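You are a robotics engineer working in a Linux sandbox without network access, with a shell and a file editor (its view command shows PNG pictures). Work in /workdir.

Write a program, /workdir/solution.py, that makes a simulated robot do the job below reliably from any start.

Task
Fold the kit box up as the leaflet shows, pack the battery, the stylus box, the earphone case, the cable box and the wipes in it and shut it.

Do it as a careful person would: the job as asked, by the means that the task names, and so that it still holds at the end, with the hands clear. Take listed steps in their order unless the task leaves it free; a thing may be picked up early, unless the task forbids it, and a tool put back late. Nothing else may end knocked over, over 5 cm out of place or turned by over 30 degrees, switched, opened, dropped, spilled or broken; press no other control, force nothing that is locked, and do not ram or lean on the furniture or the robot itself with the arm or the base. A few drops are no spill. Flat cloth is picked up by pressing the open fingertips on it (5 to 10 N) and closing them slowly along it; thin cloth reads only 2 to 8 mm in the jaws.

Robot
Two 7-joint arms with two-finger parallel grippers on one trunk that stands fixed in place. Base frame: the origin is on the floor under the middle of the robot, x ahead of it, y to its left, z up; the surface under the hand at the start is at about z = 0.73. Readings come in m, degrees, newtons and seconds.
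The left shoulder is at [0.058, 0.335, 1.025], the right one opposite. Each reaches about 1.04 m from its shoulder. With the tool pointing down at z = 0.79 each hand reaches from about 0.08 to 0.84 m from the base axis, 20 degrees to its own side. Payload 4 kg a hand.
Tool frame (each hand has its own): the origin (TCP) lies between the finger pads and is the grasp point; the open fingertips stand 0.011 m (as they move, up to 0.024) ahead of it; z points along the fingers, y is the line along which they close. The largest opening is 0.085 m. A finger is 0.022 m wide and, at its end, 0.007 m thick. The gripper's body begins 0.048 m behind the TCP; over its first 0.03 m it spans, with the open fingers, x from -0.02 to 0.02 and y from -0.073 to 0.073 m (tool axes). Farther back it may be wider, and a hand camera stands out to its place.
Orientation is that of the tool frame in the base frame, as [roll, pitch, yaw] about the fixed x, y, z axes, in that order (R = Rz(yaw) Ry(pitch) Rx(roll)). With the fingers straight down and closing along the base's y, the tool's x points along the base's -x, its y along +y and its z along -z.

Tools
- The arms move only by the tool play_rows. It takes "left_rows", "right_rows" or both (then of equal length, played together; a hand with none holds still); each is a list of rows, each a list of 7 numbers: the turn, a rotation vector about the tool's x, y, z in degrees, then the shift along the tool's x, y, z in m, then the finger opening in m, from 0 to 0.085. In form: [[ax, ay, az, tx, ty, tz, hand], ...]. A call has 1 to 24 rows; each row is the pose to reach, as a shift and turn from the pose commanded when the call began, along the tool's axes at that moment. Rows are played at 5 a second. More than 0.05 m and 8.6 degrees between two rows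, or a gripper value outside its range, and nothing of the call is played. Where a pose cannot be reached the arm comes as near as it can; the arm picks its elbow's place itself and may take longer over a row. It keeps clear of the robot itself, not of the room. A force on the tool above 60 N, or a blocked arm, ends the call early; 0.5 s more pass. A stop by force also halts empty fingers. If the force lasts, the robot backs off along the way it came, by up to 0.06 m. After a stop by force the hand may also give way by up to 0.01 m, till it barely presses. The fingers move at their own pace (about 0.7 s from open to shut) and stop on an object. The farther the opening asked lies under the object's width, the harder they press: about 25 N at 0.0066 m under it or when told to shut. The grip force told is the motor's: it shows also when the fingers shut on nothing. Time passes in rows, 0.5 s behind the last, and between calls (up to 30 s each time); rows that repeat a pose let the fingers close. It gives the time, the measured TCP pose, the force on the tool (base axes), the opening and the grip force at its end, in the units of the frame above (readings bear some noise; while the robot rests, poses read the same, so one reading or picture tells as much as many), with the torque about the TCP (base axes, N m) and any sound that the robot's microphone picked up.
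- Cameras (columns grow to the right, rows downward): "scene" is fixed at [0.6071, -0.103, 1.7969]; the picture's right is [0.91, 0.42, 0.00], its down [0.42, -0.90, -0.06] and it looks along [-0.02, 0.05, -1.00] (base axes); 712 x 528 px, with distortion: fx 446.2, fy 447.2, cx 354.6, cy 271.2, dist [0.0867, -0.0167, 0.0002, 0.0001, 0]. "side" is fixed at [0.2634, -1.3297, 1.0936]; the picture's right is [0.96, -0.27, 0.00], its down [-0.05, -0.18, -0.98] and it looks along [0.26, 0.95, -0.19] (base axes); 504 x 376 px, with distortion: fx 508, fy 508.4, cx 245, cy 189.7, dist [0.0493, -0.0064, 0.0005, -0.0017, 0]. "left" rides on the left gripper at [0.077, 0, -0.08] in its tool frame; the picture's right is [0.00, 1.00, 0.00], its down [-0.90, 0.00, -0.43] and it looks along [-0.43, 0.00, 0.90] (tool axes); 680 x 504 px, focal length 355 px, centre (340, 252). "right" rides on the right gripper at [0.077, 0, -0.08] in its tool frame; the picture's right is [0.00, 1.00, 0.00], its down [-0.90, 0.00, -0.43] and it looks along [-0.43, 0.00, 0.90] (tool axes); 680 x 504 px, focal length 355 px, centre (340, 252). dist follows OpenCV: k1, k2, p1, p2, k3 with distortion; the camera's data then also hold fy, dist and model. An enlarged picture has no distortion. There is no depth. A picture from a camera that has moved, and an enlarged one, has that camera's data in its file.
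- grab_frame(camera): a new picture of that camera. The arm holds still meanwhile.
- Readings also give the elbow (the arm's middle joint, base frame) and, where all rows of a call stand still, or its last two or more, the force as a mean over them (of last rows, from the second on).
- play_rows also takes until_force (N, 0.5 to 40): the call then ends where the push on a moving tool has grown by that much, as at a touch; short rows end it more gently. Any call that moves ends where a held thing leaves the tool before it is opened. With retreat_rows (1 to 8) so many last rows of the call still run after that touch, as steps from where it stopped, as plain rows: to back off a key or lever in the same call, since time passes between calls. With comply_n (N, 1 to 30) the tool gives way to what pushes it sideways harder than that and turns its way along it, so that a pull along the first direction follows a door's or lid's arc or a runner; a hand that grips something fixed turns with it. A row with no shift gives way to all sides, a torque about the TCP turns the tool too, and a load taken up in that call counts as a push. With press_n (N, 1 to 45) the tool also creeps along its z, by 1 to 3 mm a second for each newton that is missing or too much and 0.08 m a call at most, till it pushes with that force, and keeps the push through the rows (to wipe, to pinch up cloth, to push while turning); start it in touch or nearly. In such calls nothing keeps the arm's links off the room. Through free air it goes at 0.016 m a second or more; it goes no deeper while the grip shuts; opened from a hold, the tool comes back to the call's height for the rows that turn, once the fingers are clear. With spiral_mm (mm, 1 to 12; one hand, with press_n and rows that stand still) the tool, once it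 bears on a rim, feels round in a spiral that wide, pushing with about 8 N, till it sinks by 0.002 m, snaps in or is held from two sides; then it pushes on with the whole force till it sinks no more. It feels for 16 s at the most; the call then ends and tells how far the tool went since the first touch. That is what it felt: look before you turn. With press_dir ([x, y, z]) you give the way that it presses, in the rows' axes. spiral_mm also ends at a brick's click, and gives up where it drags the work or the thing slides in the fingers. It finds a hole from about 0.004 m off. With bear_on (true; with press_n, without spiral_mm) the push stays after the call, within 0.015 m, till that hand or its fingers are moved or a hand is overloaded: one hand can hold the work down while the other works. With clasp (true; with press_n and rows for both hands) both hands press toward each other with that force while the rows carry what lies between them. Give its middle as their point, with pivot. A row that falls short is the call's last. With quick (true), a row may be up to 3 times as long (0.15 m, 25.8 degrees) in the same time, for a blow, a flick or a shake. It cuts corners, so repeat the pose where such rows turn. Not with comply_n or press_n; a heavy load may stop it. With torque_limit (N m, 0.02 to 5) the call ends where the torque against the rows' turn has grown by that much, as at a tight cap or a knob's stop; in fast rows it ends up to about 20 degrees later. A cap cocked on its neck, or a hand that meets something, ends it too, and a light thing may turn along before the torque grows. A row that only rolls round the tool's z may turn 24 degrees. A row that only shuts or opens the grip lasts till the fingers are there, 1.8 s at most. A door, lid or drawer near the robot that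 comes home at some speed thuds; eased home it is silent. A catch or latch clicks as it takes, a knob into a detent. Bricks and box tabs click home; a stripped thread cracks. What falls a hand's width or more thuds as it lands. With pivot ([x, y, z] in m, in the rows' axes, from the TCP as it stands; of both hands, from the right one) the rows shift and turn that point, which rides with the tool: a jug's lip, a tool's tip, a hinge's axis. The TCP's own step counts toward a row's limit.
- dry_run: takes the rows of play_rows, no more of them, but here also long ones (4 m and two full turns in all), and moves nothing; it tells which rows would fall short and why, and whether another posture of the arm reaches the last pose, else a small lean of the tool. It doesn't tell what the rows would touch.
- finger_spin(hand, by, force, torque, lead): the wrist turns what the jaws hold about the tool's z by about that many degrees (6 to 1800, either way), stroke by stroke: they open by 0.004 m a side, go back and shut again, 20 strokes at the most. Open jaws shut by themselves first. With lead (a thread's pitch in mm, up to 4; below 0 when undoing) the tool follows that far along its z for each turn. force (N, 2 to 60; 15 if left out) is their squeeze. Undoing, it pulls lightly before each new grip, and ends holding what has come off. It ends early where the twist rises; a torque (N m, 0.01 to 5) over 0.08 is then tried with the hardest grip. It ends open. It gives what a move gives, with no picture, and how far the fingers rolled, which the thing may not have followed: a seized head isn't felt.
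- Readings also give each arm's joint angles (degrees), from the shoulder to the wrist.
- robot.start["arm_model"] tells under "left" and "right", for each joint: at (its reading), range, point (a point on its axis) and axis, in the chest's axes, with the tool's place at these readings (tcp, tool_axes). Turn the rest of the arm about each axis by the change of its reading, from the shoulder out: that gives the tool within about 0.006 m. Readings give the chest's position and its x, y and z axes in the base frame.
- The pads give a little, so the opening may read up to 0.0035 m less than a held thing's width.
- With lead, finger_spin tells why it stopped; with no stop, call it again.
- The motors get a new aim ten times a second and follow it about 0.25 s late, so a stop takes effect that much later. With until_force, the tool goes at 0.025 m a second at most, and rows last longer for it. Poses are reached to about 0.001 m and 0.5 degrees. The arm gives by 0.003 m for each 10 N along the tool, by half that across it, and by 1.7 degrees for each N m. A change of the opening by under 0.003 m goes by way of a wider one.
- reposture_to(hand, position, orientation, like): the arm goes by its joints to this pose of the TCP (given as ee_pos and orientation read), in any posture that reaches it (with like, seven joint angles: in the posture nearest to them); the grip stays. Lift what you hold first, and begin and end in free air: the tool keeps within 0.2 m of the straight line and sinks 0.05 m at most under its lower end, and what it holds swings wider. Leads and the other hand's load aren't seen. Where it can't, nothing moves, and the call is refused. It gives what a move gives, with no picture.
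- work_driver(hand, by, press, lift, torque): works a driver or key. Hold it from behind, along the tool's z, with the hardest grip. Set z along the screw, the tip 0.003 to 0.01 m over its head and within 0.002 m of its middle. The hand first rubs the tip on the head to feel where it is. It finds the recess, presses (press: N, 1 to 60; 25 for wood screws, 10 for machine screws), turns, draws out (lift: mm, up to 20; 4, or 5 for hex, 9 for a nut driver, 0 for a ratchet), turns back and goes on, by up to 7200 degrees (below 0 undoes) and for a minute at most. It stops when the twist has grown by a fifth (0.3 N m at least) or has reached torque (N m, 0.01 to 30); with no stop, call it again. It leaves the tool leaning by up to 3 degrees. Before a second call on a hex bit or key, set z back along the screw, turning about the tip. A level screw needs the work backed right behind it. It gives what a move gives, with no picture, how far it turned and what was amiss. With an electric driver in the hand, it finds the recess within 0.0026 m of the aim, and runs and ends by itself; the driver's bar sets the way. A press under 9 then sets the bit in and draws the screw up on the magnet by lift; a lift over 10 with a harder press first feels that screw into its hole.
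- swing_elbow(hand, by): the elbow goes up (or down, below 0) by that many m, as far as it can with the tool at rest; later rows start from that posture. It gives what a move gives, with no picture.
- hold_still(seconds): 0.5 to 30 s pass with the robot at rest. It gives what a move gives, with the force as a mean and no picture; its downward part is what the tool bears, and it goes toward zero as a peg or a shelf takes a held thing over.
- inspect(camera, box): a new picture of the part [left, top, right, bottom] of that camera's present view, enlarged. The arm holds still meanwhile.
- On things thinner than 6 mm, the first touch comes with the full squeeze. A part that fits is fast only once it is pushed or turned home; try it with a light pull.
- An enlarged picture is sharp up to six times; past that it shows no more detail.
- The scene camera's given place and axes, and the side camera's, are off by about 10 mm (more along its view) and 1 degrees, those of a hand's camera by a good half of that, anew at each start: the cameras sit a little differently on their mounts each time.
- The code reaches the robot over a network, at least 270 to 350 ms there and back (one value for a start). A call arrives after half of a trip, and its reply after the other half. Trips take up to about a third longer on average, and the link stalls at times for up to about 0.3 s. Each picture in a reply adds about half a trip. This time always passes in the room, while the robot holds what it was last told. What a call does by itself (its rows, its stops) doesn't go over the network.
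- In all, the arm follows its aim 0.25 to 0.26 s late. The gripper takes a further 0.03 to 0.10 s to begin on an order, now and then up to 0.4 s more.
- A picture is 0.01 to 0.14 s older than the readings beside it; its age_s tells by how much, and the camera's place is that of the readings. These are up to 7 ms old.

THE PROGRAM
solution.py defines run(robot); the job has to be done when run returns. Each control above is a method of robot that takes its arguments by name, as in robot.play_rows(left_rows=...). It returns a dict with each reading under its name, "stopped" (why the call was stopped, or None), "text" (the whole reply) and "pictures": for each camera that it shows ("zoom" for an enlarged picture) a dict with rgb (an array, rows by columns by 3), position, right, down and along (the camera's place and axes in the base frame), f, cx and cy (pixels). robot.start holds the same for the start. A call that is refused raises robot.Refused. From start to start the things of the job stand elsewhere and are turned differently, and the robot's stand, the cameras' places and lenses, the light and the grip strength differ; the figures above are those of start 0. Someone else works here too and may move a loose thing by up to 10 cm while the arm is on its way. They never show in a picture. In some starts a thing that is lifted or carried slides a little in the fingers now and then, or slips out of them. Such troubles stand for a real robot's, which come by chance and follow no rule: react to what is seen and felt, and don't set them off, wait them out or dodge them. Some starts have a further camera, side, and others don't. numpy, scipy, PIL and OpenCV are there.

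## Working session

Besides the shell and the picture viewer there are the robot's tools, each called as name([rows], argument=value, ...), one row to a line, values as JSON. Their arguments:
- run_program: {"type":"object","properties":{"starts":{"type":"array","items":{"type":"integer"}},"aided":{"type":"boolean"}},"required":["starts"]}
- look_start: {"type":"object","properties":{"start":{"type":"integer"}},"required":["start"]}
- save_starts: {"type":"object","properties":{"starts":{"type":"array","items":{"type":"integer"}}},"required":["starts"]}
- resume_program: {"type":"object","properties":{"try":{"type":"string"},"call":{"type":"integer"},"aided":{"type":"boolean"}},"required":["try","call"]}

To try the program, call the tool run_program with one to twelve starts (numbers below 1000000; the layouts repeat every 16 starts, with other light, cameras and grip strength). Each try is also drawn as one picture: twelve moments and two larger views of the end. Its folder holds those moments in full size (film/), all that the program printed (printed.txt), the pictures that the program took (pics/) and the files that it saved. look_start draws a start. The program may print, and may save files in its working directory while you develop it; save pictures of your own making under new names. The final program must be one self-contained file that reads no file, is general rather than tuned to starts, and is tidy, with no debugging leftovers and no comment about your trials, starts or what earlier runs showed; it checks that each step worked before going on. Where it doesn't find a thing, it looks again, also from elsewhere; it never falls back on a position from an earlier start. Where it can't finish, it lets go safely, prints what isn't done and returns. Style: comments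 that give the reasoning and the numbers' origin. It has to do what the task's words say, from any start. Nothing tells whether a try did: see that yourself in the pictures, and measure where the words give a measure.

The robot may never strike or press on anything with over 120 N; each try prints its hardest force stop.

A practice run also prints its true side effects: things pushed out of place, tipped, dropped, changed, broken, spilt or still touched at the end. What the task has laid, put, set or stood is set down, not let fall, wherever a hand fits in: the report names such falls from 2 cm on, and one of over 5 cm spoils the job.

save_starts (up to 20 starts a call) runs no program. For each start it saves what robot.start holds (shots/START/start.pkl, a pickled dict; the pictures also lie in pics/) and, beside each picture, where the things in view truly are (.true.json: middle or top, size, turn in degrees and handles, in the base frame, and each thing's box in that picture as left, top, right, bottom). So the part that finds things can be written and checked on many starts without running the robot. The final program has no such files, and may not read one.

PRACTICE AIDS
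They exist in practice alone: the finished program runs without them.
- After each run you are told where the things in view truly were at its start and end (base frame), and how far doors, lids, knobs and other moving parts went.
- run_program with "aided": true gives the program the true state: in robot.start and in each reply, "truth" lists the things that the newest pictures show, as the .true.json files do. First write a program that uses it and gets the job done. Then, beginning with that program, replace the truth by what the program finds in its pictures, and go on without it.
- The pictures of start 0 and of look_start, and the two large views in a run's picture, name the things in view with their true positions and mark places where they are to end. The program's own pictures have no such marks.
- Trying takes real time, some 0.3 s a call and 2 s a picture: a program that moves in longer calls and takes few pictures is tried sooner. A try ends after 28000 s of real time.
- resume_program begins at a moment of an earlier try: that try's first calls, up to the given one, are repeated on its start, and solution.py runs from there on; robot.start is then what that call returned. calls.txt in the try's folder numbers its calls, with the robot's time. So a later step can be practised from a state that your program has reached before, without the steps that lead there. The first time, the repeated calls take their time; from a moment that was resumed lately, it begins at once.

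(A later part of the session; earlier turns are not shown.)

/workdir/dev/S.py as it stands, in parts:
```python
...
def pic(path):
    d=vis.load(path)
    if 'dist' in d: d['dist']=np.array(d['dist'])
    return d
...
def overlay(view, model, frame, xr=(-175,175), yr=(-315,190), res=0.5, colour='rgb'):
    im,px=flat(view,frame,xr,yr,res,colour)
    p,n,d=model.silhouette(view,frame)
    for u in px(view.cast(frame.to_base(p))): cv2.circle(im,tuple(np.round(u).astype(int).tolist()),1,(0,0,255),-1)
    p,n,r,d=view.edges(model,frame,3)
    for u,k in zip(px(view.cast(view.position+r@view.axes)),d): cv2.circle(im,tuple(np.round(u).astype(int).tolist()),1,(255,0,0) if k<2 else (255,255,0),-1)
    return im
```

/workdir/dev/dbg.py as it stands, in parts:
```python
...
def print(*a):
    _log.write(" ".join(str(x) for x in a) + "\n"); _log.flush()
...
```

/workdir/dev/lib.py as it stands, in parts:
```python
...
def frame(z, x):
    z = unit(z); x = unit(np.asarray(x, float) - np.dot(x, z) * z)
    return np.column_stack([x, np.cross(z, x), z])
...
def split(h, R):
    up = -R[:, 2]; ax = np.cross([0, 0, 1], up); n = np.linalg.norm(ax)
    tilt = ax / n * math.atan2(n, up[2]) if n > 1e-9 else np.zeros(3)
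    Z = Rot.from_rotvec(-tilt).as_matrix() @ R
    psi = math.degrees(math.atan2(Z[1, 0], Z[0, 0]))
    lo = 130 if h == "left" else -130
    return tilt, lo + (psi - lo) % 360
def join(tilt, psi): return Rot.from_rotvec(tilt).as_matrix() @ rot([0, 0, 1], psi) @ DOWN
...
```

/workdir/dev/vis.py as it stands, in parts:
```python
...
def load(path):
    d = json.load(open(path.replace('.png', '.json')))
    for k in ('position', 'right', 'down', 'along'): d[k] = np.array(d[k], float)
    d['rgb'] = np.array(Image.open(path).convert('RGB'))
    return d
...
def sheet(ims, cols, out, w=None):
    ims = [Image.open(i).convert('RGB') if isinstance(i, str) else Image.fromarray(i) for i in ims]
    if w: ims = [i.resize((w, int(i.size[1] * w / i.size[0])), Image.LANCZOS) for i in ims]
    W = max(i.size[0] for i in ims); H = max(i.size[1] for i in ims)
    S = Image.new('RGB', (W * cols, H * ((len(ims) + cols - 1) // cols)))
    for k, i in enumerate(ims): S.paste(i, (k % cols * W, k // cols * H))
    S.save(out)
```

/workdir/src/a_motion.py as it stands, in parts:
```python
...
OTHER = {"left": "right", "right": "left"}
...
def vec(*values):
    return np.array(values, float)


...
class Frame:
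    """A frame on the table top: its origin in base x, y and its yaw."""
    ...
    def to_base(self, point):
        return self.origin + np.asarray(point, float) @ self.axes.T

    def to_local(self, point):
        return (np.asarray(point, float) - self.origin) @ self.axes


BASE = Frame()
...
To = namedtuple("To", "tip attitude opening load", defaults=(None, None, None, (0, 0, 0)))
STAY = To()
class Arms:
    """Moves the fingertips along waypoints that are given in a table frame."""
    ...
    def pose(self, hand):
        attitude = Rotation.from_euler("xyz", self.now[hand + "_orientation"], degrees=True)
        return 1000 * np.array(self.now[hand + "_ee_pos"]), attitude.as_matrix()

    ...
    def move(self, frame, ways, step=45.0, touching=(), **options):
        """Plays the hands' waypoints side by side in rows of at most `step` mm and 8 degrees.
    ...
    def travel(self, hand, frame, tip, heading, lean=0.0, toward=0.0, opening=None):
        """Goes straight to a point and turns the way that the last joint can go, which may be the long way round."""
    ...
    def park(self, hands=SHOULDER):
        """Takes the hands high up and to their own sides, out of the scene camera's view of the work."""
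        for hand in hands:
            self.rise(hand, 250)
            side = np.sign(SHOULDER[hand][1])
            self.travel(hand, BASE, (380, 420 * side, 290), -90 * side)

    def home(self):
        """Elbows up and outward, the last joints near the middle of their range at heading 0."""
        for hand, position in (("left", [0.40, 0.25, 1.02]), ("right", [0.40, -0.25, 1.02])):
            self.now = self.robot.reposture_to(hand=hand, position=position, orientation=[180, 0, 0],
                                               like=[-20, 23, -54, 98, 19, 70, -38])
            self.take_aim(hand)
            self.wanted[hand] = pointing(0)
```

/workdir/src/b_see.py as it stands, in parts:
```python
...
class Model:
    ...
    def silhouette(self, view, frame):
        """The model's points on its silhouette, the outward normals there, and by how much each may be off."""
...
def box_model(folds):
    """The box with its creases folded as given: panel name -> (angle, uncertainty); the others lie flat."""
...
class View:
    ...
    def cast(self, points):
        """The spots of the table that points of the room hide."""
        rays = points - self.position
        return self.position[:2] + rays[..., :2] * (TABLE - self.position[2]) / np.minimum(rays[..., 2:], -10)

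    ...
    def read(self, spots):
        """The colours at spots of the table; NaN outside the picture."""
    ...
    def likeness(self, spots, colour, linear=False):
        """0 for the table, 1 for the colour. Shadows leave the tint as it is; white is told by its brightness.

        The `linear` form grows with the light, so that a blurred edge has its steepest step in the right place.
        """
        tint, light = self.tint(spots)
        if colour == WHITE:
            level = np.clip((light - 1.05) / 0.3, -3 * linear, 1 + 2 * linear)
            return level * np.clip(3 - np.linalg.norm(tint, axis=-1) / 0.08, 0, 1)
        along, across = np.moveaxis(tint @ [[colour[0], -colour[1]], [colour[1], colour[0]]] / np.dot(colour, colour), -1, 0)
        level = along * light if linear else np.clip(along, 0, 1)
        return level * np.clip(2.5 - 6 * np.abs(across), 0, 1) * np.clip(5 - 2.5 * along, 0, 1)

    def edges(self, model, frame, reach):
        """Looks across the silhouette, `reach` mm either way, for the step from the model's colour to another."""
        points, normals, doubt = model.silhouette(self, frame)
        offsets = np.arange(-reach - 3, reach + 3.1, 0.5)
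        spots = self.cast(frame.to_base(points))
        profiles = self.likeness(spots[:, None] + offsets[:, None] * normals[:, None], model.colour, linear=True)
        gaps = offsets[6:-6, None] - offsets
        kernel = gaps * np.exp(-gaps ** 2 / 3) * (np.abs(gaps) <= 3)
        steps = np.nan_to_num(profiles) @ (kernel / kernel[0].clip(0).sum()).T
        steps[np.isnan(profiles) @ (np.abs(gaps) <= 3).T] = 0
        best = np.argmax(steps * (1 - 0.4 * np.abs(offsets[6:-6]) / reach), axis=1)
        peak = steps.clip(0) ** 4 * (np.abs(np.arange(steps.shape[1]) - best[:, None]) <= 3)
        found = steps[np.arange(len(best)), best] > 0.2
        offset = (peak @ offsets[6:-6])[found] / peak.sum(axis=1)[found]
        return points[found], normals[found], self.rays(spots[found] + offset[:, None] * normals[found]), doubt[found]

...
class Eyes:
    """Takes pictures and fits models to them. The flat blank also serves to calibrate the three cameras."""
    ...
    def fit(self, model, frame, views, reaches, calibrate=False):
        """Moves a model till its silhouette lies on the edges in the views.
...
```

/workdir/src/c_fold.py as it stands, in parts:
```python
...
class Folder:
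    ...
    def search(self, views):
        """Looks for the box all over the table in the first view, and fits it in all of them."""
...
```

```bash
cd /workdir && python3 - <<'EOF'
import re,glob
for d in sorted(glob.glob('runs/032_*'),key=lambda s:int(s.split('start')[1])):
    L=open(d+'/log.txt').read().splitlines(); out=[]
    for i,l in enumerate(L):
        m=re.search(r'measured err \[\s*(\S+)\s+(\S+)\s*\] (\S+)',l)
        if m: out.append('%s,%s,%s/%.0f%s'%(m[1],m[2],m[3],float(L[i-1].split()[2]),'R' if 'RESCUE' in L[i+1] else ''))
        if 'edge' in l and 'true' in l: out.append('E'+'/'.join(l.split()[1::2]))
    print(d[9:],' '.join(out).replace('.,',',').replace('-0.0','0'))
EOF
```

```text
start0 E339/338 -0.3,0.4,0.2/867 -0.3,0.6,0.2/777 -0.1,0.6,-0.1/570 -0.6,0.9,0.2/449 -0.6,1.1,0.2/486
start1 E336/338 -0.5,0.6,-0.2/880 -0.4,0.5,-0.2/680 -0.1,-0.1,-0.2/685 0,-0.1,-0.2/447 0.1,-0.1,-0.2/443
start2 E188/188 -0.3,0.7,0.0/900 -0.2,0.8,0.1/875 0.1,0,-0.2/507 -0.6,0,0.3/405 -0.5,0.1,0.2/402
start3 E188/188 -0.2,0.3,-0.4/919 -0.2,0.3,-0.4/613 -0.1,-0,-1.7/502R -0.4,-0.4,-0.2/257 -0.5,-0.4,-0.2/272
start4 E236/238 0.5,-0.2,0.2/802 0.1,-0,0.1/593 -0,0,0.0/638 -0.3,-0.4,0.3/499 -0.4,-0.4,0.3/505 0.3,-0.3,0.1/181 -0.3,-0.1,0.4/195 -1,0.6,0.4/189 0.1,0.1,0.4/232 -0.5,-0.8,0.4/350 0.5,0.7,0.4/83 0.1,0.8,0.5/81 -0.4,0.7,0.6/101
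start5 E287/288 0.9,-0.6,-0.1/806 0.7,-0.4,-0.1/451 0.9,-0.2,0.0/392 1.1,-0.4,0.2/277 0.9,-0.9,0.3/254
start6 E289/288 -1.3,-0.2,0.1/858 -1.3,-0,0/614 -1.3,0.4,0.1/553 -1.5,0.1,0.6/354 -1.1,0.3,0.6/347
start8 E286/288 -0.4,-0.7,0.2/850 -0.3,-0.4,0.2/759 -0.9,-0.3,0.4/636 -0.8,0,0.1/316 -0.8,0.4,0.1/332
start11 E235/238 -0.5,-0.4,0.1/724 -0.7,-0.2,0/674 -0.1,0.3,-0.2/658 -1,0.6,0/338 -1,1.1,0/378
start12 E387/388 0.1,-0.7,-0.2/926 -0,-0.6,-0.2/738 0.6,-0.9,-0.6/446 1,-0.9,-0.2/438 1,-1,-0.2/445 0.6,-0.8,-0.1/160 0.2,-0.5,0.0/276 1,-0.3,-0.3/186 1.2,-1.7,-0.5/282 1.1,0.9,0.1/138 0.3,1.2,0.2/138 0.4,-1.6,0.2/197
start14 E389/388 0.1,0.5,0.2/727 0.1,0.5,0.1/539 -0.9,0.9,-0.2/564 -0.5,-0.7,-0.1/234 -0.6,-1.4,0.0/274
start15 E288/288 0.8,-0.3,0.5/763 1,-0.2,0.5/662 0.7,-0.4,0.2/637 -0.1,-0.4,0.1/406 -0.1,-0.5,0.1/419
```

```bash
cd /workdir && sed -n '/== square/,/== pack/p' runs/032_start4/log.txt | sed -E 's/ [A-Z]+=-?0\b//g; s/ (FW|IW|WT|[LR][FB]E|[LR]S)=[0-9]+//g' | grep -v "measure" | cut -c1-120; echo; sed -n '/== pack/,$p' runs/032_start12/log.txt | sed -E 's/ [A-Z]+=-?0\b//g; s/ (FW|IW|WT|[LR][FB]E|[LR]S)=[0-9]+//g' | grep -v "measure\|# find" | cut -c1-110
```

```text
== square up the box t209
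== crease the lid's flaps t220
pin l [ -47.7 -181.6    2.5] F [-0.3  0.7 13.2] w0.0  t230
edge r [ 153.4 -201.3   -0.2] F [16.7  1.2  4.3] w0.2  t234
arc r [ 139.  -201.7   29.9] F [ 9.6 -0.9  6.4] w0.2  t237
crease r [  96.4 -200.7    4.5] F [ 2.8  2.  15.6] w0.2  t243
    wing LW=96 err [ 2. -1.] 0.1
pin l [  44.9 -180.9    2.5] F [ 1.6 -2.  13. ] w0.0  t263
edge r [-145.  -200.3    2.6] F [-2.1  0.4  4.6] w0.2  t267
pin l [  43.5 -180.3    2.3] F [-0.4  1.7 15.3] w0.0  t281
edge r [-145.5 -201.2    2.6] F [-1.3 -0.5  2.1] w0.2  t285
crease r [ -98.8 -201.2    2.3] F [ 2.1  0.2 15.6] w0.2  t291
    wing LW=96 err [-1.  0.] 0.4
pin l [ -11.9 -174.5    2.3] F [-0.6 -0.8 14. ] w0.0  t310
edge r [  -1.3 -305.3   -0.2] F [  0.4 -21.6   7.8] w0.2  t314
arc r [  -1.1 -289.    32.2] F [  0.2 -10.2   7.6] w0.2  t317
crease r [  -1.3 -264.1   23.1] F [-0.4 -4.3  1.1] w0.2  t322
    flap LW=96 TF=63 err [-1. -2.] 0.4
== raise the back wall t328
pin l [-41.2  -1.4   1.9] F [ 4.  -3.1 16.9] w0.0  t341
pinch r [ 109.4 -213.4   16.9] F [-1.3 -0.1  0.3] w2.6  t343
lifted r [ 108.9 -153.4  108.6] F [-0.6 -3.2 -0.8] w2.6  t346
    lifted BW=42 LW=100 LID=7 err [-1. -1.] 0.4
    let go BW=11 TF=62 err [-0. -1.] 0.4
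back r [  0.5 -71.2 167. ] F [ 0.  -0.8  0.1] w0.0  t358
    back BW=88 LID=10 TF=62 err [-0. -1.] 0.4
    rest BW=37 TF=62 err [-1. -1.] 0.4
== pack the things t366

== pack the things t355
  # lies battery -100.49 190.10 -24.71
  # lies stylus box -72.57 280.45 17.50
  # lies earphone case 174.75 140.30 77.75
  # lies cable box 54.40 282.07 -45.81
  # lies wipes 170.69 268.75 3.37
  # plan battery right -24.07 0.64 0
     battery err [-1.5  1. ] -0.0 z 0.739 tilt 0
grip r [-94.4 188.7   9.9] F [-0.4  0.4 -0.5] w44.0  t382
     battery err [-1.1  0. ] -0.3 z 0.739 tilt 0
  # plan battery right -24.73 0.64 0
     battery err [-1.1  0.9] -0.2 z 0.739 tilt 0
grip r [-98.9 192.7   5.9] F [0.1 0.5 0.6] w44.1  t398
  # held 194.82 0.75 -0.41 0.18
down r [-57.7 -28.7   7.1] F [-0.6  0.3 -1.4] w44.1  t407
     battery err [-0.3  0. ] 0.1 z 0.742 tilt 0
  # lies battery -57.97 -28.51 0.29
  # plan stylus box right 18.14 0.64 0
     stylus box err [-0.6 -0.2] -0.1 z 0.738 tilt 0
grip r [-72.1 284.3   1.8] F [ 0.6 -0.9 -0.4] w23.5  t420
  # held 44.31 -2.17 -0.83 -0.09
down r [ 48.9 -33.    4.1] F [ 0.5  0.1 -0.6] w23.5 stopped in row 2 (right hand): t430
     stylus box none z 0.741 tilt 0
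  # plan stylus box right 0.46 0.64 0
     stylus box none z 0.741 tilt 0
  # plan stylus box right 0.42 0.64 0
     stylus box none z 0.741 tilt 0
  # plan stylus box right 0.47 0.64 0
     stylus box none z 0.741 tilt 0
  # plan stylus box right 0.42 0.64 0
     stylus box none z 0.741 tilt 0
  # plan stylus box right 0.43 0.64 0
     stylus box none z 0.741 tilt 0
  # plan stylus box right 0.43 0.64 0
     stylus box none z 0.741 tilt 0
  # plan stylus box right 0.44 0.64 0
     stylus box none z 0.741 tilt 0
  # plan stylus box right 180.42 180.64 0
     stylus box err [-1.5  1.3] -0.6 z 0.741 tilt 0
grip r [ 51.5 -34.4  12.2] F [0.9 0.5 0.6] w23.7  t540
  # held 46.13 0.08 1.08 0.97
down r [ 50.6 -42.4  13.5] F [-0.1 -0.2 -0.3] w23.7  t548
     stylus box err [-0.9  0.8] -0.0 z 0.741 tilt 0
  # lies stylus box 51.53 -43.52 0.38
  # plan earphone case left -11.61 -89.36 20
     earphone case err [-1.6 -1.3] 0.5 z 0.739 tilt 0
grip l [174.1 142.8   2.6] F [-0.  -0.1 -1. ] w41.7  t568
  # held 77.10 -0.50 -3.60 -0.30
down l [-61.1  25.3   5.7] F [ 0.3 -0.7 -0.6] w41.7  t579
     earphone case err [1.2 1.6] 1.1 z 0.742 tilt 0
  # lies earphone case -61.88 22.96 -0.76
  # plan cable box right 44.82 90.64 4
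     cable box err [0.9 0.6] 0.2 z 0.739 tilt 0
grip r [ 54.8 279.3  12.8] F [-0.5  0.1 -0.9] w37.8  t599
     cable box none z 0.739 tilt 0
  # plan cable box right 48.92 90.64 0
     cable box err [-0.3 -0.8] 0.2 z 0.739 tilt 0
grip r [ 53.7 278.1   6.7] F [ 0.3  0.5 -0.3] w38.1  t625
  # held 182.78 -4.89 -0.08 -0.04
down r [60.6 28.5  7.3] F [ 0.2 -0.8 -0.2] w38.1  t634
     cable box err [0.5 1.6] -0.0 z 0.742 tilt 0
  # lies cable box 58.86 23.66 0.37
  # plan wipes left -85.99 -89.36 16
     wipes err [-0.2  1. ] -0.2 z 0.738 tilt 0
grip l [172.  272.6   6.3] F [ 0.1  0.5 -0.4] w40.1  t653
  # held 173.85 3.09 -0.86 0.34
down l [-0.4 29.1  6.3] F [-0.4  0.   2.9] w40.1 stopped in row 2 (left hand):  t665
     wipes err [ 1.  -0.1] 0.0 z 0.741 tilt 0
  # lies wipes -0.61 26.95 0.34
  # lies battery -57.51 -29.22 0.40
  # lies stylus box 50.60 -44.65 0.39
  # lies earphone case -61.63 21.19 0.92
  # lies cable box 59.83 23.97 0.32
  # lies wipes 0.31 25.62 0.43
== shut the lid t673
cup r [ -1.4 -51.4  35.6] F [ 0.6 -0.1  2.8] w85.2  t700
    l [ 1.2 89.8 23.9] F [ 0.2  0.2 -0.3] w60.0  t700
    cup BW=91 LID=54 TF=61 err [1. 1.] 0.2
clamp r [ -0.5 -38.7  33.4] F [ 0.1 -1.5  1.8] w85.2  t702
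    l [ 1.8 90.2 23.7] F [0.9 1.8 0.2] w60.0  t702
    clamp BW=91 LID=62 TF=61 err [1. 2.] 0.2
tuck r [ -1.  -39.1  34.4] F [ 1.2 -2.9  0.3] w85.0  t707
    l [ 3.  71.4 60.9] F [0.5 3.8 0.5] w60.0  t707
    tuck BW=87 LID=73 TF=101 err [1. 2.] 0.2
    tuck BW=87 LID=73 TF=101 err [1. 2.] 0.2
in r [ -0.6 -36.1  35.2] F [ 0.3 -4.3  6. ] w85.6  t710
    l [ 1.3 75.5 46.1] F [-0.3  5.5 -2.1] w60.0  t710
    in BW=87 LID=82 TF=96 err [1. 2.] 0.2
    in BW=88 LID=83 TF=93 err [1. 3.] 0.2
home r [ -1.2 -32.9  34.5] F [ 0.6 -0.7  7.7] w86.1  t715
    l [ 1.1 90.8 25.8] F [ 1.   1.  -0.1] w60.0  t715
    home BW=89 LID=93 TF=86 err [1. 3.] 0.2
off r [ -0.6 -41.3  36.1] F [0.1 0.2 0.3] w84.7  t718
    off BW=88 LID=94 TF=85 err [1. 2.] 0.2
    end LW=96 LID=95 TF=85 RW=95 err [1. 2.] 0.2
    end LW=96 LID=95 TF=85 RW=95 err [1. 2.] 0.2
The box is folded, packed and shut.
```

```bash
cd /workdir && grep -h "STOP\|SHORT\|SOUND" runs/032_start*/log.txt | cut -c1-150 | sort | uniq -c; awk '$2>372 && $2<432' runs/032_start12/calls.txt | cut -c1-170; sed -n '/== pack/,/== shut/p' runs/032_start4/log.txt | grep "grip\|down\|held\|none\|STOP" | cut -c1-120; grep -B1 "stylus box none\|cable box none" runs/032_start12/log.txt | head -8
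```

```text
      2 SOUND click, click
      1 STOP stopped in row 1 (right hand): the held thing left the tool; the commanded pose is now the measured one
      1 STOP stopped in row 3 (right hand): the held thing left the tool; the commanded pose is now the measured one
      1 STOP stopped in row 6 (left hand): the held thing left the tool; the commanded pose is now the measured one
      1 STOP stopped in row 6 (right hand): the held thing left the tool; the commanded pose is now the measured one
177 373.2 s play_rows
178 375.2 s play_rows
179 375.5 s grab_frame
180 376.9 s play_rows
181 379.6 s play_rows
182 381.6 s play_rows
183 383.3 s play_rows
184 384.3 s play_rows
185 386.6 s play_rows
186 386.9 s grab_frame
187 389.0 s play_rows
188 390.1 s play_rows
189 390.5 s grab_frame
190 392.6 s play_rows
191 396.1 s play_rows
192 398.1 s play_rows
193 400.5 s play_rows
194 402.6 s play_rows
195 403.0 s grab_frame
196 404.2 s play_rows
197 407.3 s play_rows
198 409.1 s play_rows
199 409.5 s grab_frame
200 412.0 s play_rows
201 413.2 s play_rows
202 413.5 s grab_frame
203 414.8 s play_rows
204 418.4 s play_rows
205 420.3 s play_rows
206 422.6 s play_rows
207 425.2 s play_rows
208 425.6 s grab_frame
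209 426.9 s play_rows
210 430.2 s play_rows
grip l [-139.4  169.3    5.8] F [ 0.3 -0.7 -0.1] w44.1  t391
  # held 116.15 0.71 -0.51 -0.18
down l [-55.8 -34.2   9.9] F [ 0.7  0.  -0.5] w44.1 stopped in row 2 (left hand):  t400
grip l [-192.9  279.3    5.9] F [-0.1  0.4  0.3] w23.8  t419
  # held 94.54 0.25 -0.63 0.14
down l [ 47.5 -37.6   8.3] F [ 0.5 -0.1  0.5] w23.8 stopped in row 2 (left hand):  t429
     stylus box none z 0.741 tilt 0
grip l [ 47.3 -37.9   2.7] F [0.9 0.5 2.1] w23.6  t451
  # held 53.94 1.24 -0.73 -0.28
down l [ 48.8 -41.7   3.4] F [ 0.1 -0.5  0.5] w23.6  t458
grip l [ 52.1 276.8   5.1] F [ 0.5 -0.1  0.1] w42.1  t471
  # held -0.00 -0.01 -0.79 -2.44
down l [-67.   24.6   8.1] F [ 0.6 -0.3 -0.1] w42.1 stopped in row 2 (left hand):  t480
grip l [ 31.2 191.5   4.3] F [-0.5 -0.1 -0.4] w38.1  t491
  # held 183.94 0.66 0.06 0.00
down l [66.  17.2  5.6] F [-0.7 -0.3  0.2] w38.1  t500
grip l [128.1 196.9   4.1] F [ 0.7  0.3 -0.4] w40.1  t511
  # held 189.16 0.31 -0.79 -0.26
down l [ 2.2 25.1  6.4] F [-0.2 -0.2  0.4] w40.1 stopped in row 2 (left hand):  t521
  # find 0.45 39.85
     stylus box none z 0.741 tilt 0
--
  # find 0.48 28.56
     stylus box none z 0.741 tilt 0
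--
  # find 0.46 38.56
     stylus box none z 0.741 tilt 0
```

```bash
cd /workdir/dev && cat > t7.py <<'EOF'
from S import *
box=Frame(578.5,-193.5,0.64)
for p in sorted(glob.glob('/workdir/runs/032_start12/pics/*_right.json'))[-32:]:
    d=json.load(open(p)); r,dn,al=(np.array(d[k]) for k in('right','down','along')); x=-.9*dn-.43*al; z=-.43*dn+.9*al; x/=np.linalg.norm(x); z/=np.linalg.norm(z)
    tcp=1000*np.array(d['position'])-77*x+80*z
    print(p[-14:-11],box.to_local(tcp),np.round(np.degrees(np.arctan2(x[1],x[0]))),np.round(100*z[:2],1),end=' | ')
EOF
python3 t7.py; echo; grep -n "STOP" -B2 ../runs/032_start12/log.txt | cut -c1-110; python3 -c "
import vis,glob
vis.sheet([glob.glob('/workdir/runs/032_start12/pics/%d_*.png'%k)[0] for k in (179,186,208,212)]+sorted(glob.glob('/workdir/runs/032_start4/pics/*_left.png'))[-6:-5]+sorted(glob.glob('/workdir/runs/032_start4/pics/*_right.png'))[6:7],3,'/workdir/tmp.png',460)"
```

```text
087 [ -13.6 -173.2  121.1] 93.0 [0.3 0.5] | 093 [ -14.1 -144.8  126.8] 93.0 [-2.6 47.4] | 133 [ 160.3 -212.4  126.2] 90.0 [-0.3  0.6] | 152 [-165.7 -204.6  120.7] 90.0 [0.1 0.5] | 170 [  -0.3 -322.5  124.4] -1.0 [0.3 0.4] | 188 [ 106.8 -227.1  102.6] 94.0 [16.  38.4] | 212 [-200.9 -226.   314. ] 90.0 [-0.   0.4] | 215 [-99.5 184.1  83.6] -24.0 [0.2 0.6] | 223 [-98.1 183.5  94.2] 1.0 [0.1 0.6] | 226 [-100.6  186.5   84.3] -24.0 [0.2 0.5] | 233 [-58.  -35.7  88.3] 1.0 [-0.1  0.7] | 237 [-60.9 -31.8  95.5] 1.0 [-0.1  0.7] | 240 [-73.7 277.8  86.7] 19.0 [-0.3  0.5] | 247 [ 47.3 -44.3  83.7] 1.0 [-0.   0.5] | 251 [ 49.4 -40.  101.6] 1.0 [-0.2 -0.2] | 257 [ 46.6 -41.6  89.7] 1.0 [-0.3 -0. ] | 264 [ 48.4 -44.8  91.1] 1.0 [-0.1 -0.2] | 270 [ 51.7 -44.   89.8] 1.0 [ 0.2 -0.3] | 277 [ 48.6 -43.8  90.2] 1.0 [-0.2 -0. ] | 283 [ 53.1 -43.8  89.2] 0.0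 [-0.4 -0.2] | 290 [ 49.  -44.2  87.7] 1.0 [-0.3  0.2] | 296 [ 52.7 -44.2  90.1] 1.0 [0.1 0.3] | 303 [ 48.4 -40.5  90.9] -179.0 [-0.5  0. ] | 309 [ 48.5 -46.7  96.3] -179.0 [-0.1  0.1] | 313 [ 53.5 -50.3 100.4] -179.0 [-0.2  0.1] | 336 [ 52.6 275.   91.1] 45.0 [4.9 5.2] | 343 [63.2 66.8 97.7] 91.0 [-0.1  8. ] | 349 [ 52.5 272.8  88.1] 49.0 [1.  2.2] | 357 [62.8 17.4 89. ] 90.0 [-0.3  0.7] | 361 [55.8 29.4 95.7] 90.0 [-0.3  0.7] | 384 [-204.4 -218.6  310.5] 90.0 [-0.5  1.1] | 390 [   1.4 -330.9  224.6] 1.0 [-0.1 17.6] | 
106-     battery err [-1.5  1. ] -0.0 z 0.739 tilt 0
107-grip r [-94.4 188.7   9.9] F [-0.4  0.4 -0.5] w44.0  t382
108:STOP stopped in row 1 (right hand): the held thing left the tool; the commanded pose is now the measured o
--
209-     cable box err [0.9 0.6] 0.2 z 0.739 tilt 0
210-grip r [ 54.8 279.3  12.8] F [-0.5  0.1 -0.9] w37.8  t599
211:STOP stopped in row 6 (right hand): the held thing left the tool; the commanded pose is now the measured oTraceback (most recent call last):
  File "<string>", line 3, in <module>
    vis.sheet([glob.glob('/workdir/runs/032_start12/pics/%d_*.png'%k)[0] for k in (179,186,208,212)]+sorted(glob.glob('/workdir/runs/032_start4/pics/*_left.png'))[-6:-5]+sorted(glob.glob('/workdir/runs/032_start4/pics/*_right.png'))[6:7],3,'/workdir/tmp.png',460)
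               ~~~~~~~~~~~~~~~~~~~~~~~~~~~~~~~~~~~~~~~~~~~~~~~~~~~~~~^^^
IndexError: list index out of range
```

View /workdir/tmp.png

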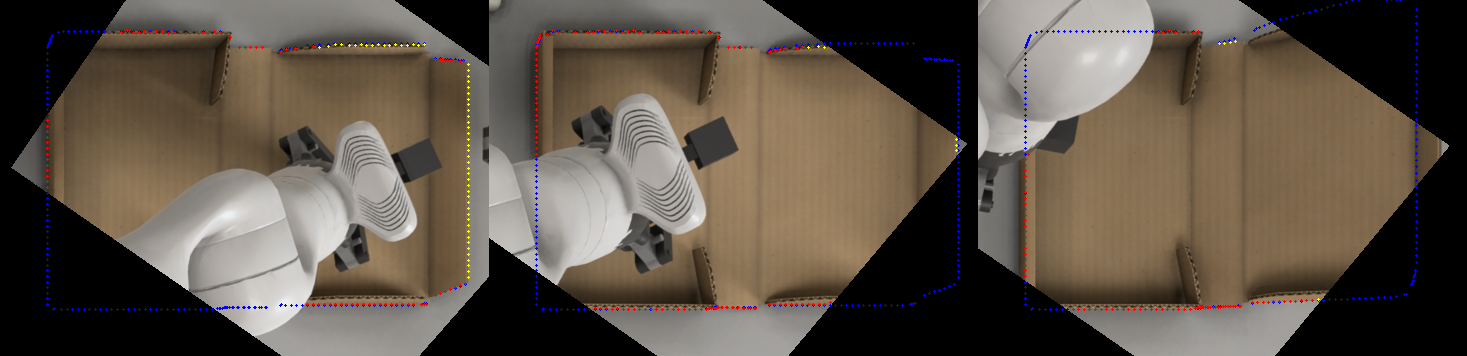

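```bash
cd /workdir && grep -h "grip\|down" runs/029_start12/log.txt runs/030_start12/log.txt | cut -c1-100 | head -12; cd dev; python3 -c "
import vis,glob
vis.sheet([glob.glob('/workdir/runs/032_start12/pics/%d_*.png'%k)[0] for k in (215,223,251,343)]+sorted(glob.glob('/workdir/runs/032_start4/pics/*_left.png'))[-10:-9]+sorted(glob.glob('/workdir/runs/032_start4/pics/*_right.png'))[7:8],3,'/workdir/tmp.png',460)"; ls /workdir/runs/032_start4/pics/*_right.png | xargs -n1 basename | tr '\n' ' '
```

```text
000_right.png 007_right.png 012_right.png 017_right.png 054_right.png 087_right.png 093_right.png 133_right.png 152_right.png 165_right.png 182_right.png 199_right.png 223_right.png 318_right.png 325_right.png 
```

View /workdir/tmp.png

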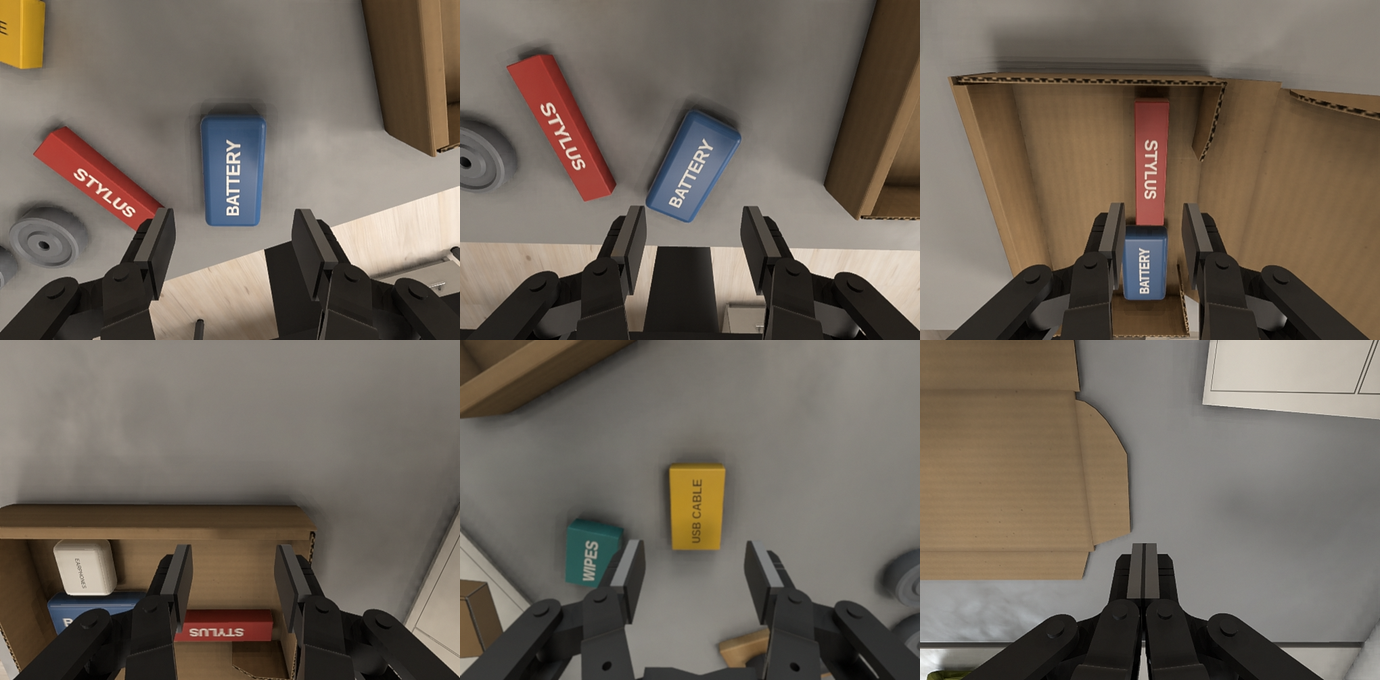

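```bash
cd /workdir && cat > dev/x1.py <<'EOF'
def run(robot):
    arms = Arms(robot); arms.home()
    def err(h): return np.round(arms.pose(h)[0] - arms.aim[h][0], 1)
    for h, spots in (("right", [(480, -10, -24), (520, -225, 0), (630, 85, 45), (640, -175, 90), (295, -280, 90)]), ("left", [(320, 90, -11), (400, -110, 0), (740, -50, -11), (520, -170, -90)])):
        arms.park([OTHER[h]])
        for k, (x, y, hd) in enumerate(spots):
            arms.travel(h, BASE, (x, y, 130), hd); out = [err(h)]
            if k % 2:
                for _ in range(2): arms.move(BASE, {h: [STAY]}); out.append(err(h))
            arms.move(BASE, {h: [To((x, y, 70))]}, until_force=5); out += ["uf", err(h), arms.now["stopped"]]
            arms.move(BASE, {h: [STAY]}); out.append(err(h))
            arms.move(BASE, {h: [STAY] * 5}); out.append(err(h))
            arms.move(BASE, {h: [To((x, y, 130))]}); out += ["up", err(h)]
            arms.move(BASE, {h: [To((x, y, 70))]}, step=15); out += ["dn", err(h)]
            arms.move(BASE, {h: [To((x, y, 130))]})
            print(h, x, y, *out)
    print(arms.now["text"])
EOF
dev/mk x1
```

```text
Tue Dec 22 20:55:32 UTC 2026
```

run_program(starts=[12], aided=true)

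```text
start 12: the program ran to its end; ended at 153 s after 76 calls; force stops 0; side effects: none; picture: runs/033_start12/film.png
truly, at the start (base frame, m): kit box middle [0.6, -0.242, 0.731], turned -177.0 degrees; battery middle [0.477, -0.01, 0.739], turned -114.0 degrees; kit box inside top [0.6, -0.243, 0.733], turned -177.0 degrees; stylus box middle [0.503, 0.081, 0.738], turned 108.0 degrees; earphone case middle [0.752, -0.057, 0.739], turned -101.0 degrees; cable box middle [0.63, 0.084, 0.739], turned 135.0 degrees; wipes middle [0.746, 0.072, 0.738], turned 4.0 degrees; grey castor wheel middle [0.483, 0.158, 0.739], turned -90.0 degrees; castor body middle [0.624, 0.218, 0.757], turned -90.0 degrees; grey castor wheel middle [0.483, 0.242, 0.739], turned -90.0 degrees; body rest middle [0.63, 0.218, 0.745], turned -90.0 degrees; castor stem middle [0.483, 0.315, 0.758], turned -90.0 degrees; kit box right side middle [0.461, -0.249, 0.731], turned to 0.0 degrees (shut 90.0, open 0.0); kit box right back ear middle [0.467, -0.348, 0.731], turned to 0.0 degrees (shut 90.0, open 0.0); brake disc middle [0.467, 0.358, 0.752], turned -90.0 degrees; kit box right front ear middle [0.456, -0.147, 0.731], turned to -0.0 degrees (shut 90.0, open 0.0)
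truly, at the end (base frame, m): kit box middle [0.6, -0.242, 0.731], turned -177.0 degrees; battery middle [0.477, -0.01, 0.739], turned -114.0 degrees; kit box inside top [0.6, -0.243, 0.733], turned -177.0 degrees; stylus box middle [0.503, 0.081, 0.738], turned 108.0 degrees; earphone case middle [0.752, -0.057, 0.739], turned -101.0 degrees; cable box middle [0.63, 0.084, 0.739], turned 135.0 degrees; wipes middle [0.746, 0.072, 0.738], turned 4.0 degrees; kit box right front ear middle [0.456, -0.147, 0.731], turned to -0.0 degrees (shut 90.0, open 0.0); kit box front wall middle [0.595, -0.142, 0.731], turned to -0.0 degrees (shut 90.0, open 0.0); kit box wall top middle [0.594, -0.117, 0.731], turned to -0.0 degrees (shut 90.0, open 0.0); kit box right side middle [0.461, -0.249, 0.731], turned to 0.0 degrees (shut 90.0, open 0.0); kit box inner wall middle [0.592, -0.091, 0.731], turned to 0.0 degrees (shut 90.0, open 0.0); kit box right back ear middle [0.467, -0.348, 0.731], turned to 0.0 degrees (shut 90.0, open 0.0); kit box back wall middle [0.606, -0.341, 0.731], turned to -0.0 degrees (shut 90.0, open 0.0); kit box left front ear middle [0.734, -0.133, 0.731], turned to -0.0 degrees (shut 90.0, open 0.0); kit box left side middle [0.739, -0.234, 0.731], turned to 0.0 degrees (shut 90.0, open 0.0)
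truly, parts that move: kit box right side turns from 90 (shut) to 0 (open) degrees: 0 at the start, 0 to 0 on the way, 0 at the end; kit box right back ear turns from 90 (shut) to 0 (open) degrees: 0 at the start, 0 to 0 on the way, 0 at the end; kit box right front ear turns from 90 (shut) to 0 (open) degrees: -0 at the start, -0 to -0 on the way, -0 at the end; kit box inner wall turns from 90 (shut) to 0 (open) degrees: 0 at the start, 0 to 0 on the way, 0 at the end; kit box wall top turns from 90 (shut) to 0 (open) degrees: -0 at the start, -0 to -0 on the way, -0 at the end; kit box front wall turns from 90 (shut) to 0 (open) degrees: -0 at the start, -0 to -0 on the way, -0 at the end; kit box back wall turns from 90 (shut) to 0 (open) degrees: -0 at the start, -0 to -0 on the way, -0 at the end; kit box right lid wing turns from 90 (shut) to 0 (open) degrees: 0 at the start, 0 to 0 on the way, 0 at the end
```

```bash
cd /workdir && dev/last | head -12
```

```text
== runs/033_start12
right 480 -10 [ 1.7 -0.1  2.8] uf [ 0.3 -0.5  0.8] None [ 0.4 -0.5  1.3] [ 0.3 -0.5  1.2] up [-1.  -0.3  0.8] dn [ 0.4 -1.3 -1.4]
right 520 -225 [-0.3 -5.  -1.7] [ 0.1 -5.3 -1.6] [ 0.  -5.2 -1.7] uf [ 0.2 -4.5  0.7] None [ 0.4 -4.6  1.2] [ 0.4 -4.6  1.1] up [-0.5 -3.7  2.3] dn [ 0.6 -0.7 -0.5]
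right 630 85 [ 0.8 -0.8  0.6] uf [1.1 1.5 0.4] None [1.2 1.5 0.4] [1.2 1.5 0.4] up [ 1.4 -0.9  0.8] dn [-0.2 -0.7  0.6]
right 640 -175 [-3.5 -1.1 -0.8] [-3.1 -1.4 -1. ] [-3.1 -1.4 -1. ] uf [-0.5 -2.3  1. ] None [-0.5 -2.3  1.4] [-0.5 -2.3  1.4] up [ 0.4 -1.1  1.3] dn [ 0.4 -1.2 -0.1]
right 295 -280 [-2.8  0.1  2.8] uf [-0.9  1.6  2.4] None [-1.   1.6  2.5] [-1.   1.6  2.4] up [-1.4  0.1  2.9] dn [-0.2  0.1  0.6]
left 320 90 [-2.5 -0.9 -1.6] uf [-1.5 -0.5 -0.4] None [-1.3 -0.5 -0.2] [-1.3 -0.5 -0.2] up [0.  0.4 4.6] dn [-0.9 -0.1  0.4]
left 400 -110 [-0.9 -1.2  1.2] [-1.1 -1.   2. ] [-1.2 -1.   1.9] uf [-0.7  0.2  1.4] None [ 0.2 -0.2  1.3] [ 0.2 -0.2  1.4] up [ 0.3 -0.6  1.3] dn [ 0.1 -1.4 -0.9]
left 740 -50 [-1.8  3.4 -3.4] uf [-0.6 -0.8 -1.1] None [-0.7 -0.7 -0.8] [-0.7 -0.7 -1. ] up [1.4 1.  1.1] dn [1.9 1.7 0.9]
left 520 -170 [-0.5 -0.9 -1.4] [-0.2 -0.6 -1. ] [-0.2 -0.6 -1.1] uf [-0.5 -1.2 -1.5] None [-0.5 -1.3 -1.4] [-0.5 -1.2 -1.5] up [ 0.2  0.3 -2. ] dn [ 1.2  0.4 -1.8]
time: 153.3
left_ee_pos: [0.5203, -0.1687, 0.8709]
```

```bash
cd /workdir
grep -h "^edge" runs/032_start*/log.txt | awk '{gsub(/[][]/," "); printf "%s/%s/%s/%s  ", $3,$5,$7,$9}' | fold -w 200; echo; ls runs/032_start12 | tr '\n' ' '; python3 - <<'EOF'
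s=open('/workdir/src/b_see.py').read()
s=s.replace("level = along * light if linear else np.clip(along, 0, 1)","level = along * light if linear else np.clip(2 * along - 0.6, 0, 1)")
s=s.replace('''    def edges(self, model, frame, reach):''','''    def spill(self, model, frame):
        """The share of a band round the model's silhouette, 5 to 13 mm wide of it, that shows the model's colour."""
        points, normals, _ = model.silhouette(self, frame)
        spots = self.cast(frame.to_base(points)) + vec(5, 9, 13)[:, None, None] * normals
        return np.nan_to_num(self.likeness(spots, model.colour)).mean()

    def edges(self, model, frame, reach):''')
open('/workdir/src/b_see.py','w').write(s)
EOF
cat > dev/t8.py <<'EOF'
from S import *
def eyes(n,stage,run='032'):
    st=pickle.load(open(f'/workdir/runs/{run}_start{n}/stage_{stage}.pkl','rb')); e=Eyes(type('R',(),{'start':{'pictures':{'scene':None}}})); e.mounts,e.knowledge=st['mounts'],st['knowledge']; return e,st
def pics(n,run='032'): return sorted(glob.glob(f'/workdir/runs/{run}_start{n}/pics/*.png'))
def view(e,p): return e.view({'zoom':'scene'}.get(p[:-4].split('_')[-1],p[:-4].split('_')[-1]),pic(p))
if __name__=='__main__':
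  ims=[]
  for n in (12,4):
    e,st=eyes(n,'shut_the_lid'); P=pics(n)
    m=box_model({**st['folds'],'back wall':(89,1),'lid':(92,2),'tuck flap':(87,0),('back ear',1):(93,0),('back ear',-1):(93,0)})
    vs=[view(e,p) for p in P[-2:]]; f,sup=e.fit(m,Frame(*st['box']),vs,(14,6,3)); print(n,f.origin,f.yaw,sup,['%.3f'%v.spill(m,f) for v in vs])
    ims+=[overlay(v,m,f,(-220,220),(-260,160),1.2) for v in vs]
    print(' before',['%s %.3f'%(p[-12:-4],view(e,p).spill(m,f)) for p in P[-8:-2]])
  vis.sheet(ims,4,'/workdir/tmp.png')
  # moved box: support and fill from a wrong pose
  for n,stage,k in ((4,'fold_up_the_sides_and_ears',17),(4,'raise_the_front_wall',87),(4,'raise_the_back_wall',223),(4,'shut_the_lid',325)):
    e,st=eyes(n,stage); m=box_model(st['folds']); vs=[view(e,glob.glob(f'/workdir/runs/032_start{n}/pics/{j:03d}_*.png')[0]) for j in (k-2,k-1,k)]
    f,sup=e.fit(m,Frame(*st['box']),vs,(14,6,3)); out=[]
    for d in ((0,0,0),(10,8,2),(20,0,0),(0,25,0),(30,30,0),(-45,0,0),(0,-45,0),(60,-70,5),(0,0,10)):
        g,s2=e.fit(m,Frame(f.origin[0]+d[0],f.origin[1]+d[1],f.yaw+d[2]),vs,(14,6,3)); out.append('%.0f:%.0f/%.2f'%(np.linalg.norm(g.origin-f.origin)+abs(g.yaw-f.yaw),s2,vs[0].search(m,g.origin[:2],vec(0,0),[g.yaw])[0]))
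    print(stage,*out)
EOF
cd dev; python3 t8.py
```

```text
-167./-0.3/-12.2/2.8  165.4/-0.2/18.3/4.8  -0.5/-0.5/-1./4.5  -166./-0.2/-13.9/4.4  166.6/-0.4/14.8/6.8  -0.3/-0.3/-4.2/7.1  -166.7/-0.3/-15.8/5.7  165.4/-0.4/13.9/9.6  -0.5/-0.1/0.9/4.7  -165.8/0.1/-
11.9/0.9  166.6/-0.1/15.9/4.8  1.7/-0.3/-2.3/5.6  153.5/-0./19.6/4.5  -152.7/0./-12.2/-0.5  -1.6/-0.2/-2.5/6.3  165.3/-0.3/16.6/5.3  -166.9/-0.1/-14.4/2.2  -0.8/-0.1/-4.2/5.7  166.7/-0.2/17.8/4.3  -16
5.5/-0.2/-11.9/2.3  -0.8/-0.2/-0.6/2.1  -165.7/-0.2/-12.5/2.8  166.4/-0.3/15.3/9.3  -1.9/-0.1/2.5/0.  -166.6/-0.1/-13.9/0.4  165.7/-0.2/15.7/6.6  -0.6/-0.2/1.6/3.5  -165.5/0./-16.2/4.6  166.5/-0.1/15.
9/5.1  -0.7/-0.4/-0.5/4.1  153.4/-0.2/16.7/4.3  -145./2.6/-2.1/4.6  -145.5/2.6/-1.3/2.1  -1.3/-0.2/0.4/7.8  -166.4/-0./-12.9/1.5  166.5/-0.4/15.6/5.6  0.1/-0.2/-0.3/5.2  -166.1/-0.3/-16./11.1  165.9/-
0.3/13.3/7.4  0.3/-0.2/-0.1/8.7  165.6/-0.2/14.3/7.5  -166.5/-0.1/-13.9/6.5  0.1/-0.2/-1./8.4  
calls.txt film film.png log.txt pics printed.txt solution.py stage_crease_the_lids_flaps.pkl stage_find_the_blank.pkl stage_fold_up_the_sides_and_ears.pkl stage_lock_the_front_wall.pkl stage_pack_the_things.pkl stage_raise_the_back_wall.pkl stage_raise_the_front_wall.pkl stage_roll_the_front_wall_over.pkl stage_shut_the_lid.pkl stage_square_up_the_box.pkl 12 [ 578.3 -194.3  730. ] 0.5857708235708705 357.2231266151962 ['0.000', '0.000']
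 before ['400_zoom 0.033', '401_left 0.326', '403_zoom 0.002', '405_zoom 0.002', '407_zoom 0.000', '409_zoom 0.000']
4 [456.3 -78.8 730. ] -0.7385103352930343 178.04829939836634 ['0.139', '0.124']
 before ['334_zoom 0.180', '335_left 0.310', '337_zoom 0.144', '340_zoom 0.140', '342_zoom 0.138', '344_zoom 0.139']Traceback (most recent call last):
  File "/workdir/dev/t8.py", line 17, in <module>
    e,st=eyes(n,stage); m=box_model(st['folds']); vs=[view(e,glob.glob(f'/workdir/runs/032_start{n}/pics/{j:03d}_*.png')[0]) for j in (k-2,k-1,k)]
                                                             ~~~~~~~~~~~~~~~~~~~~~~~~~~~~~~~~~~~~~~~~~~~~~~~~~~~~~~~~~~~^^^
IndexError: list index out of range
```

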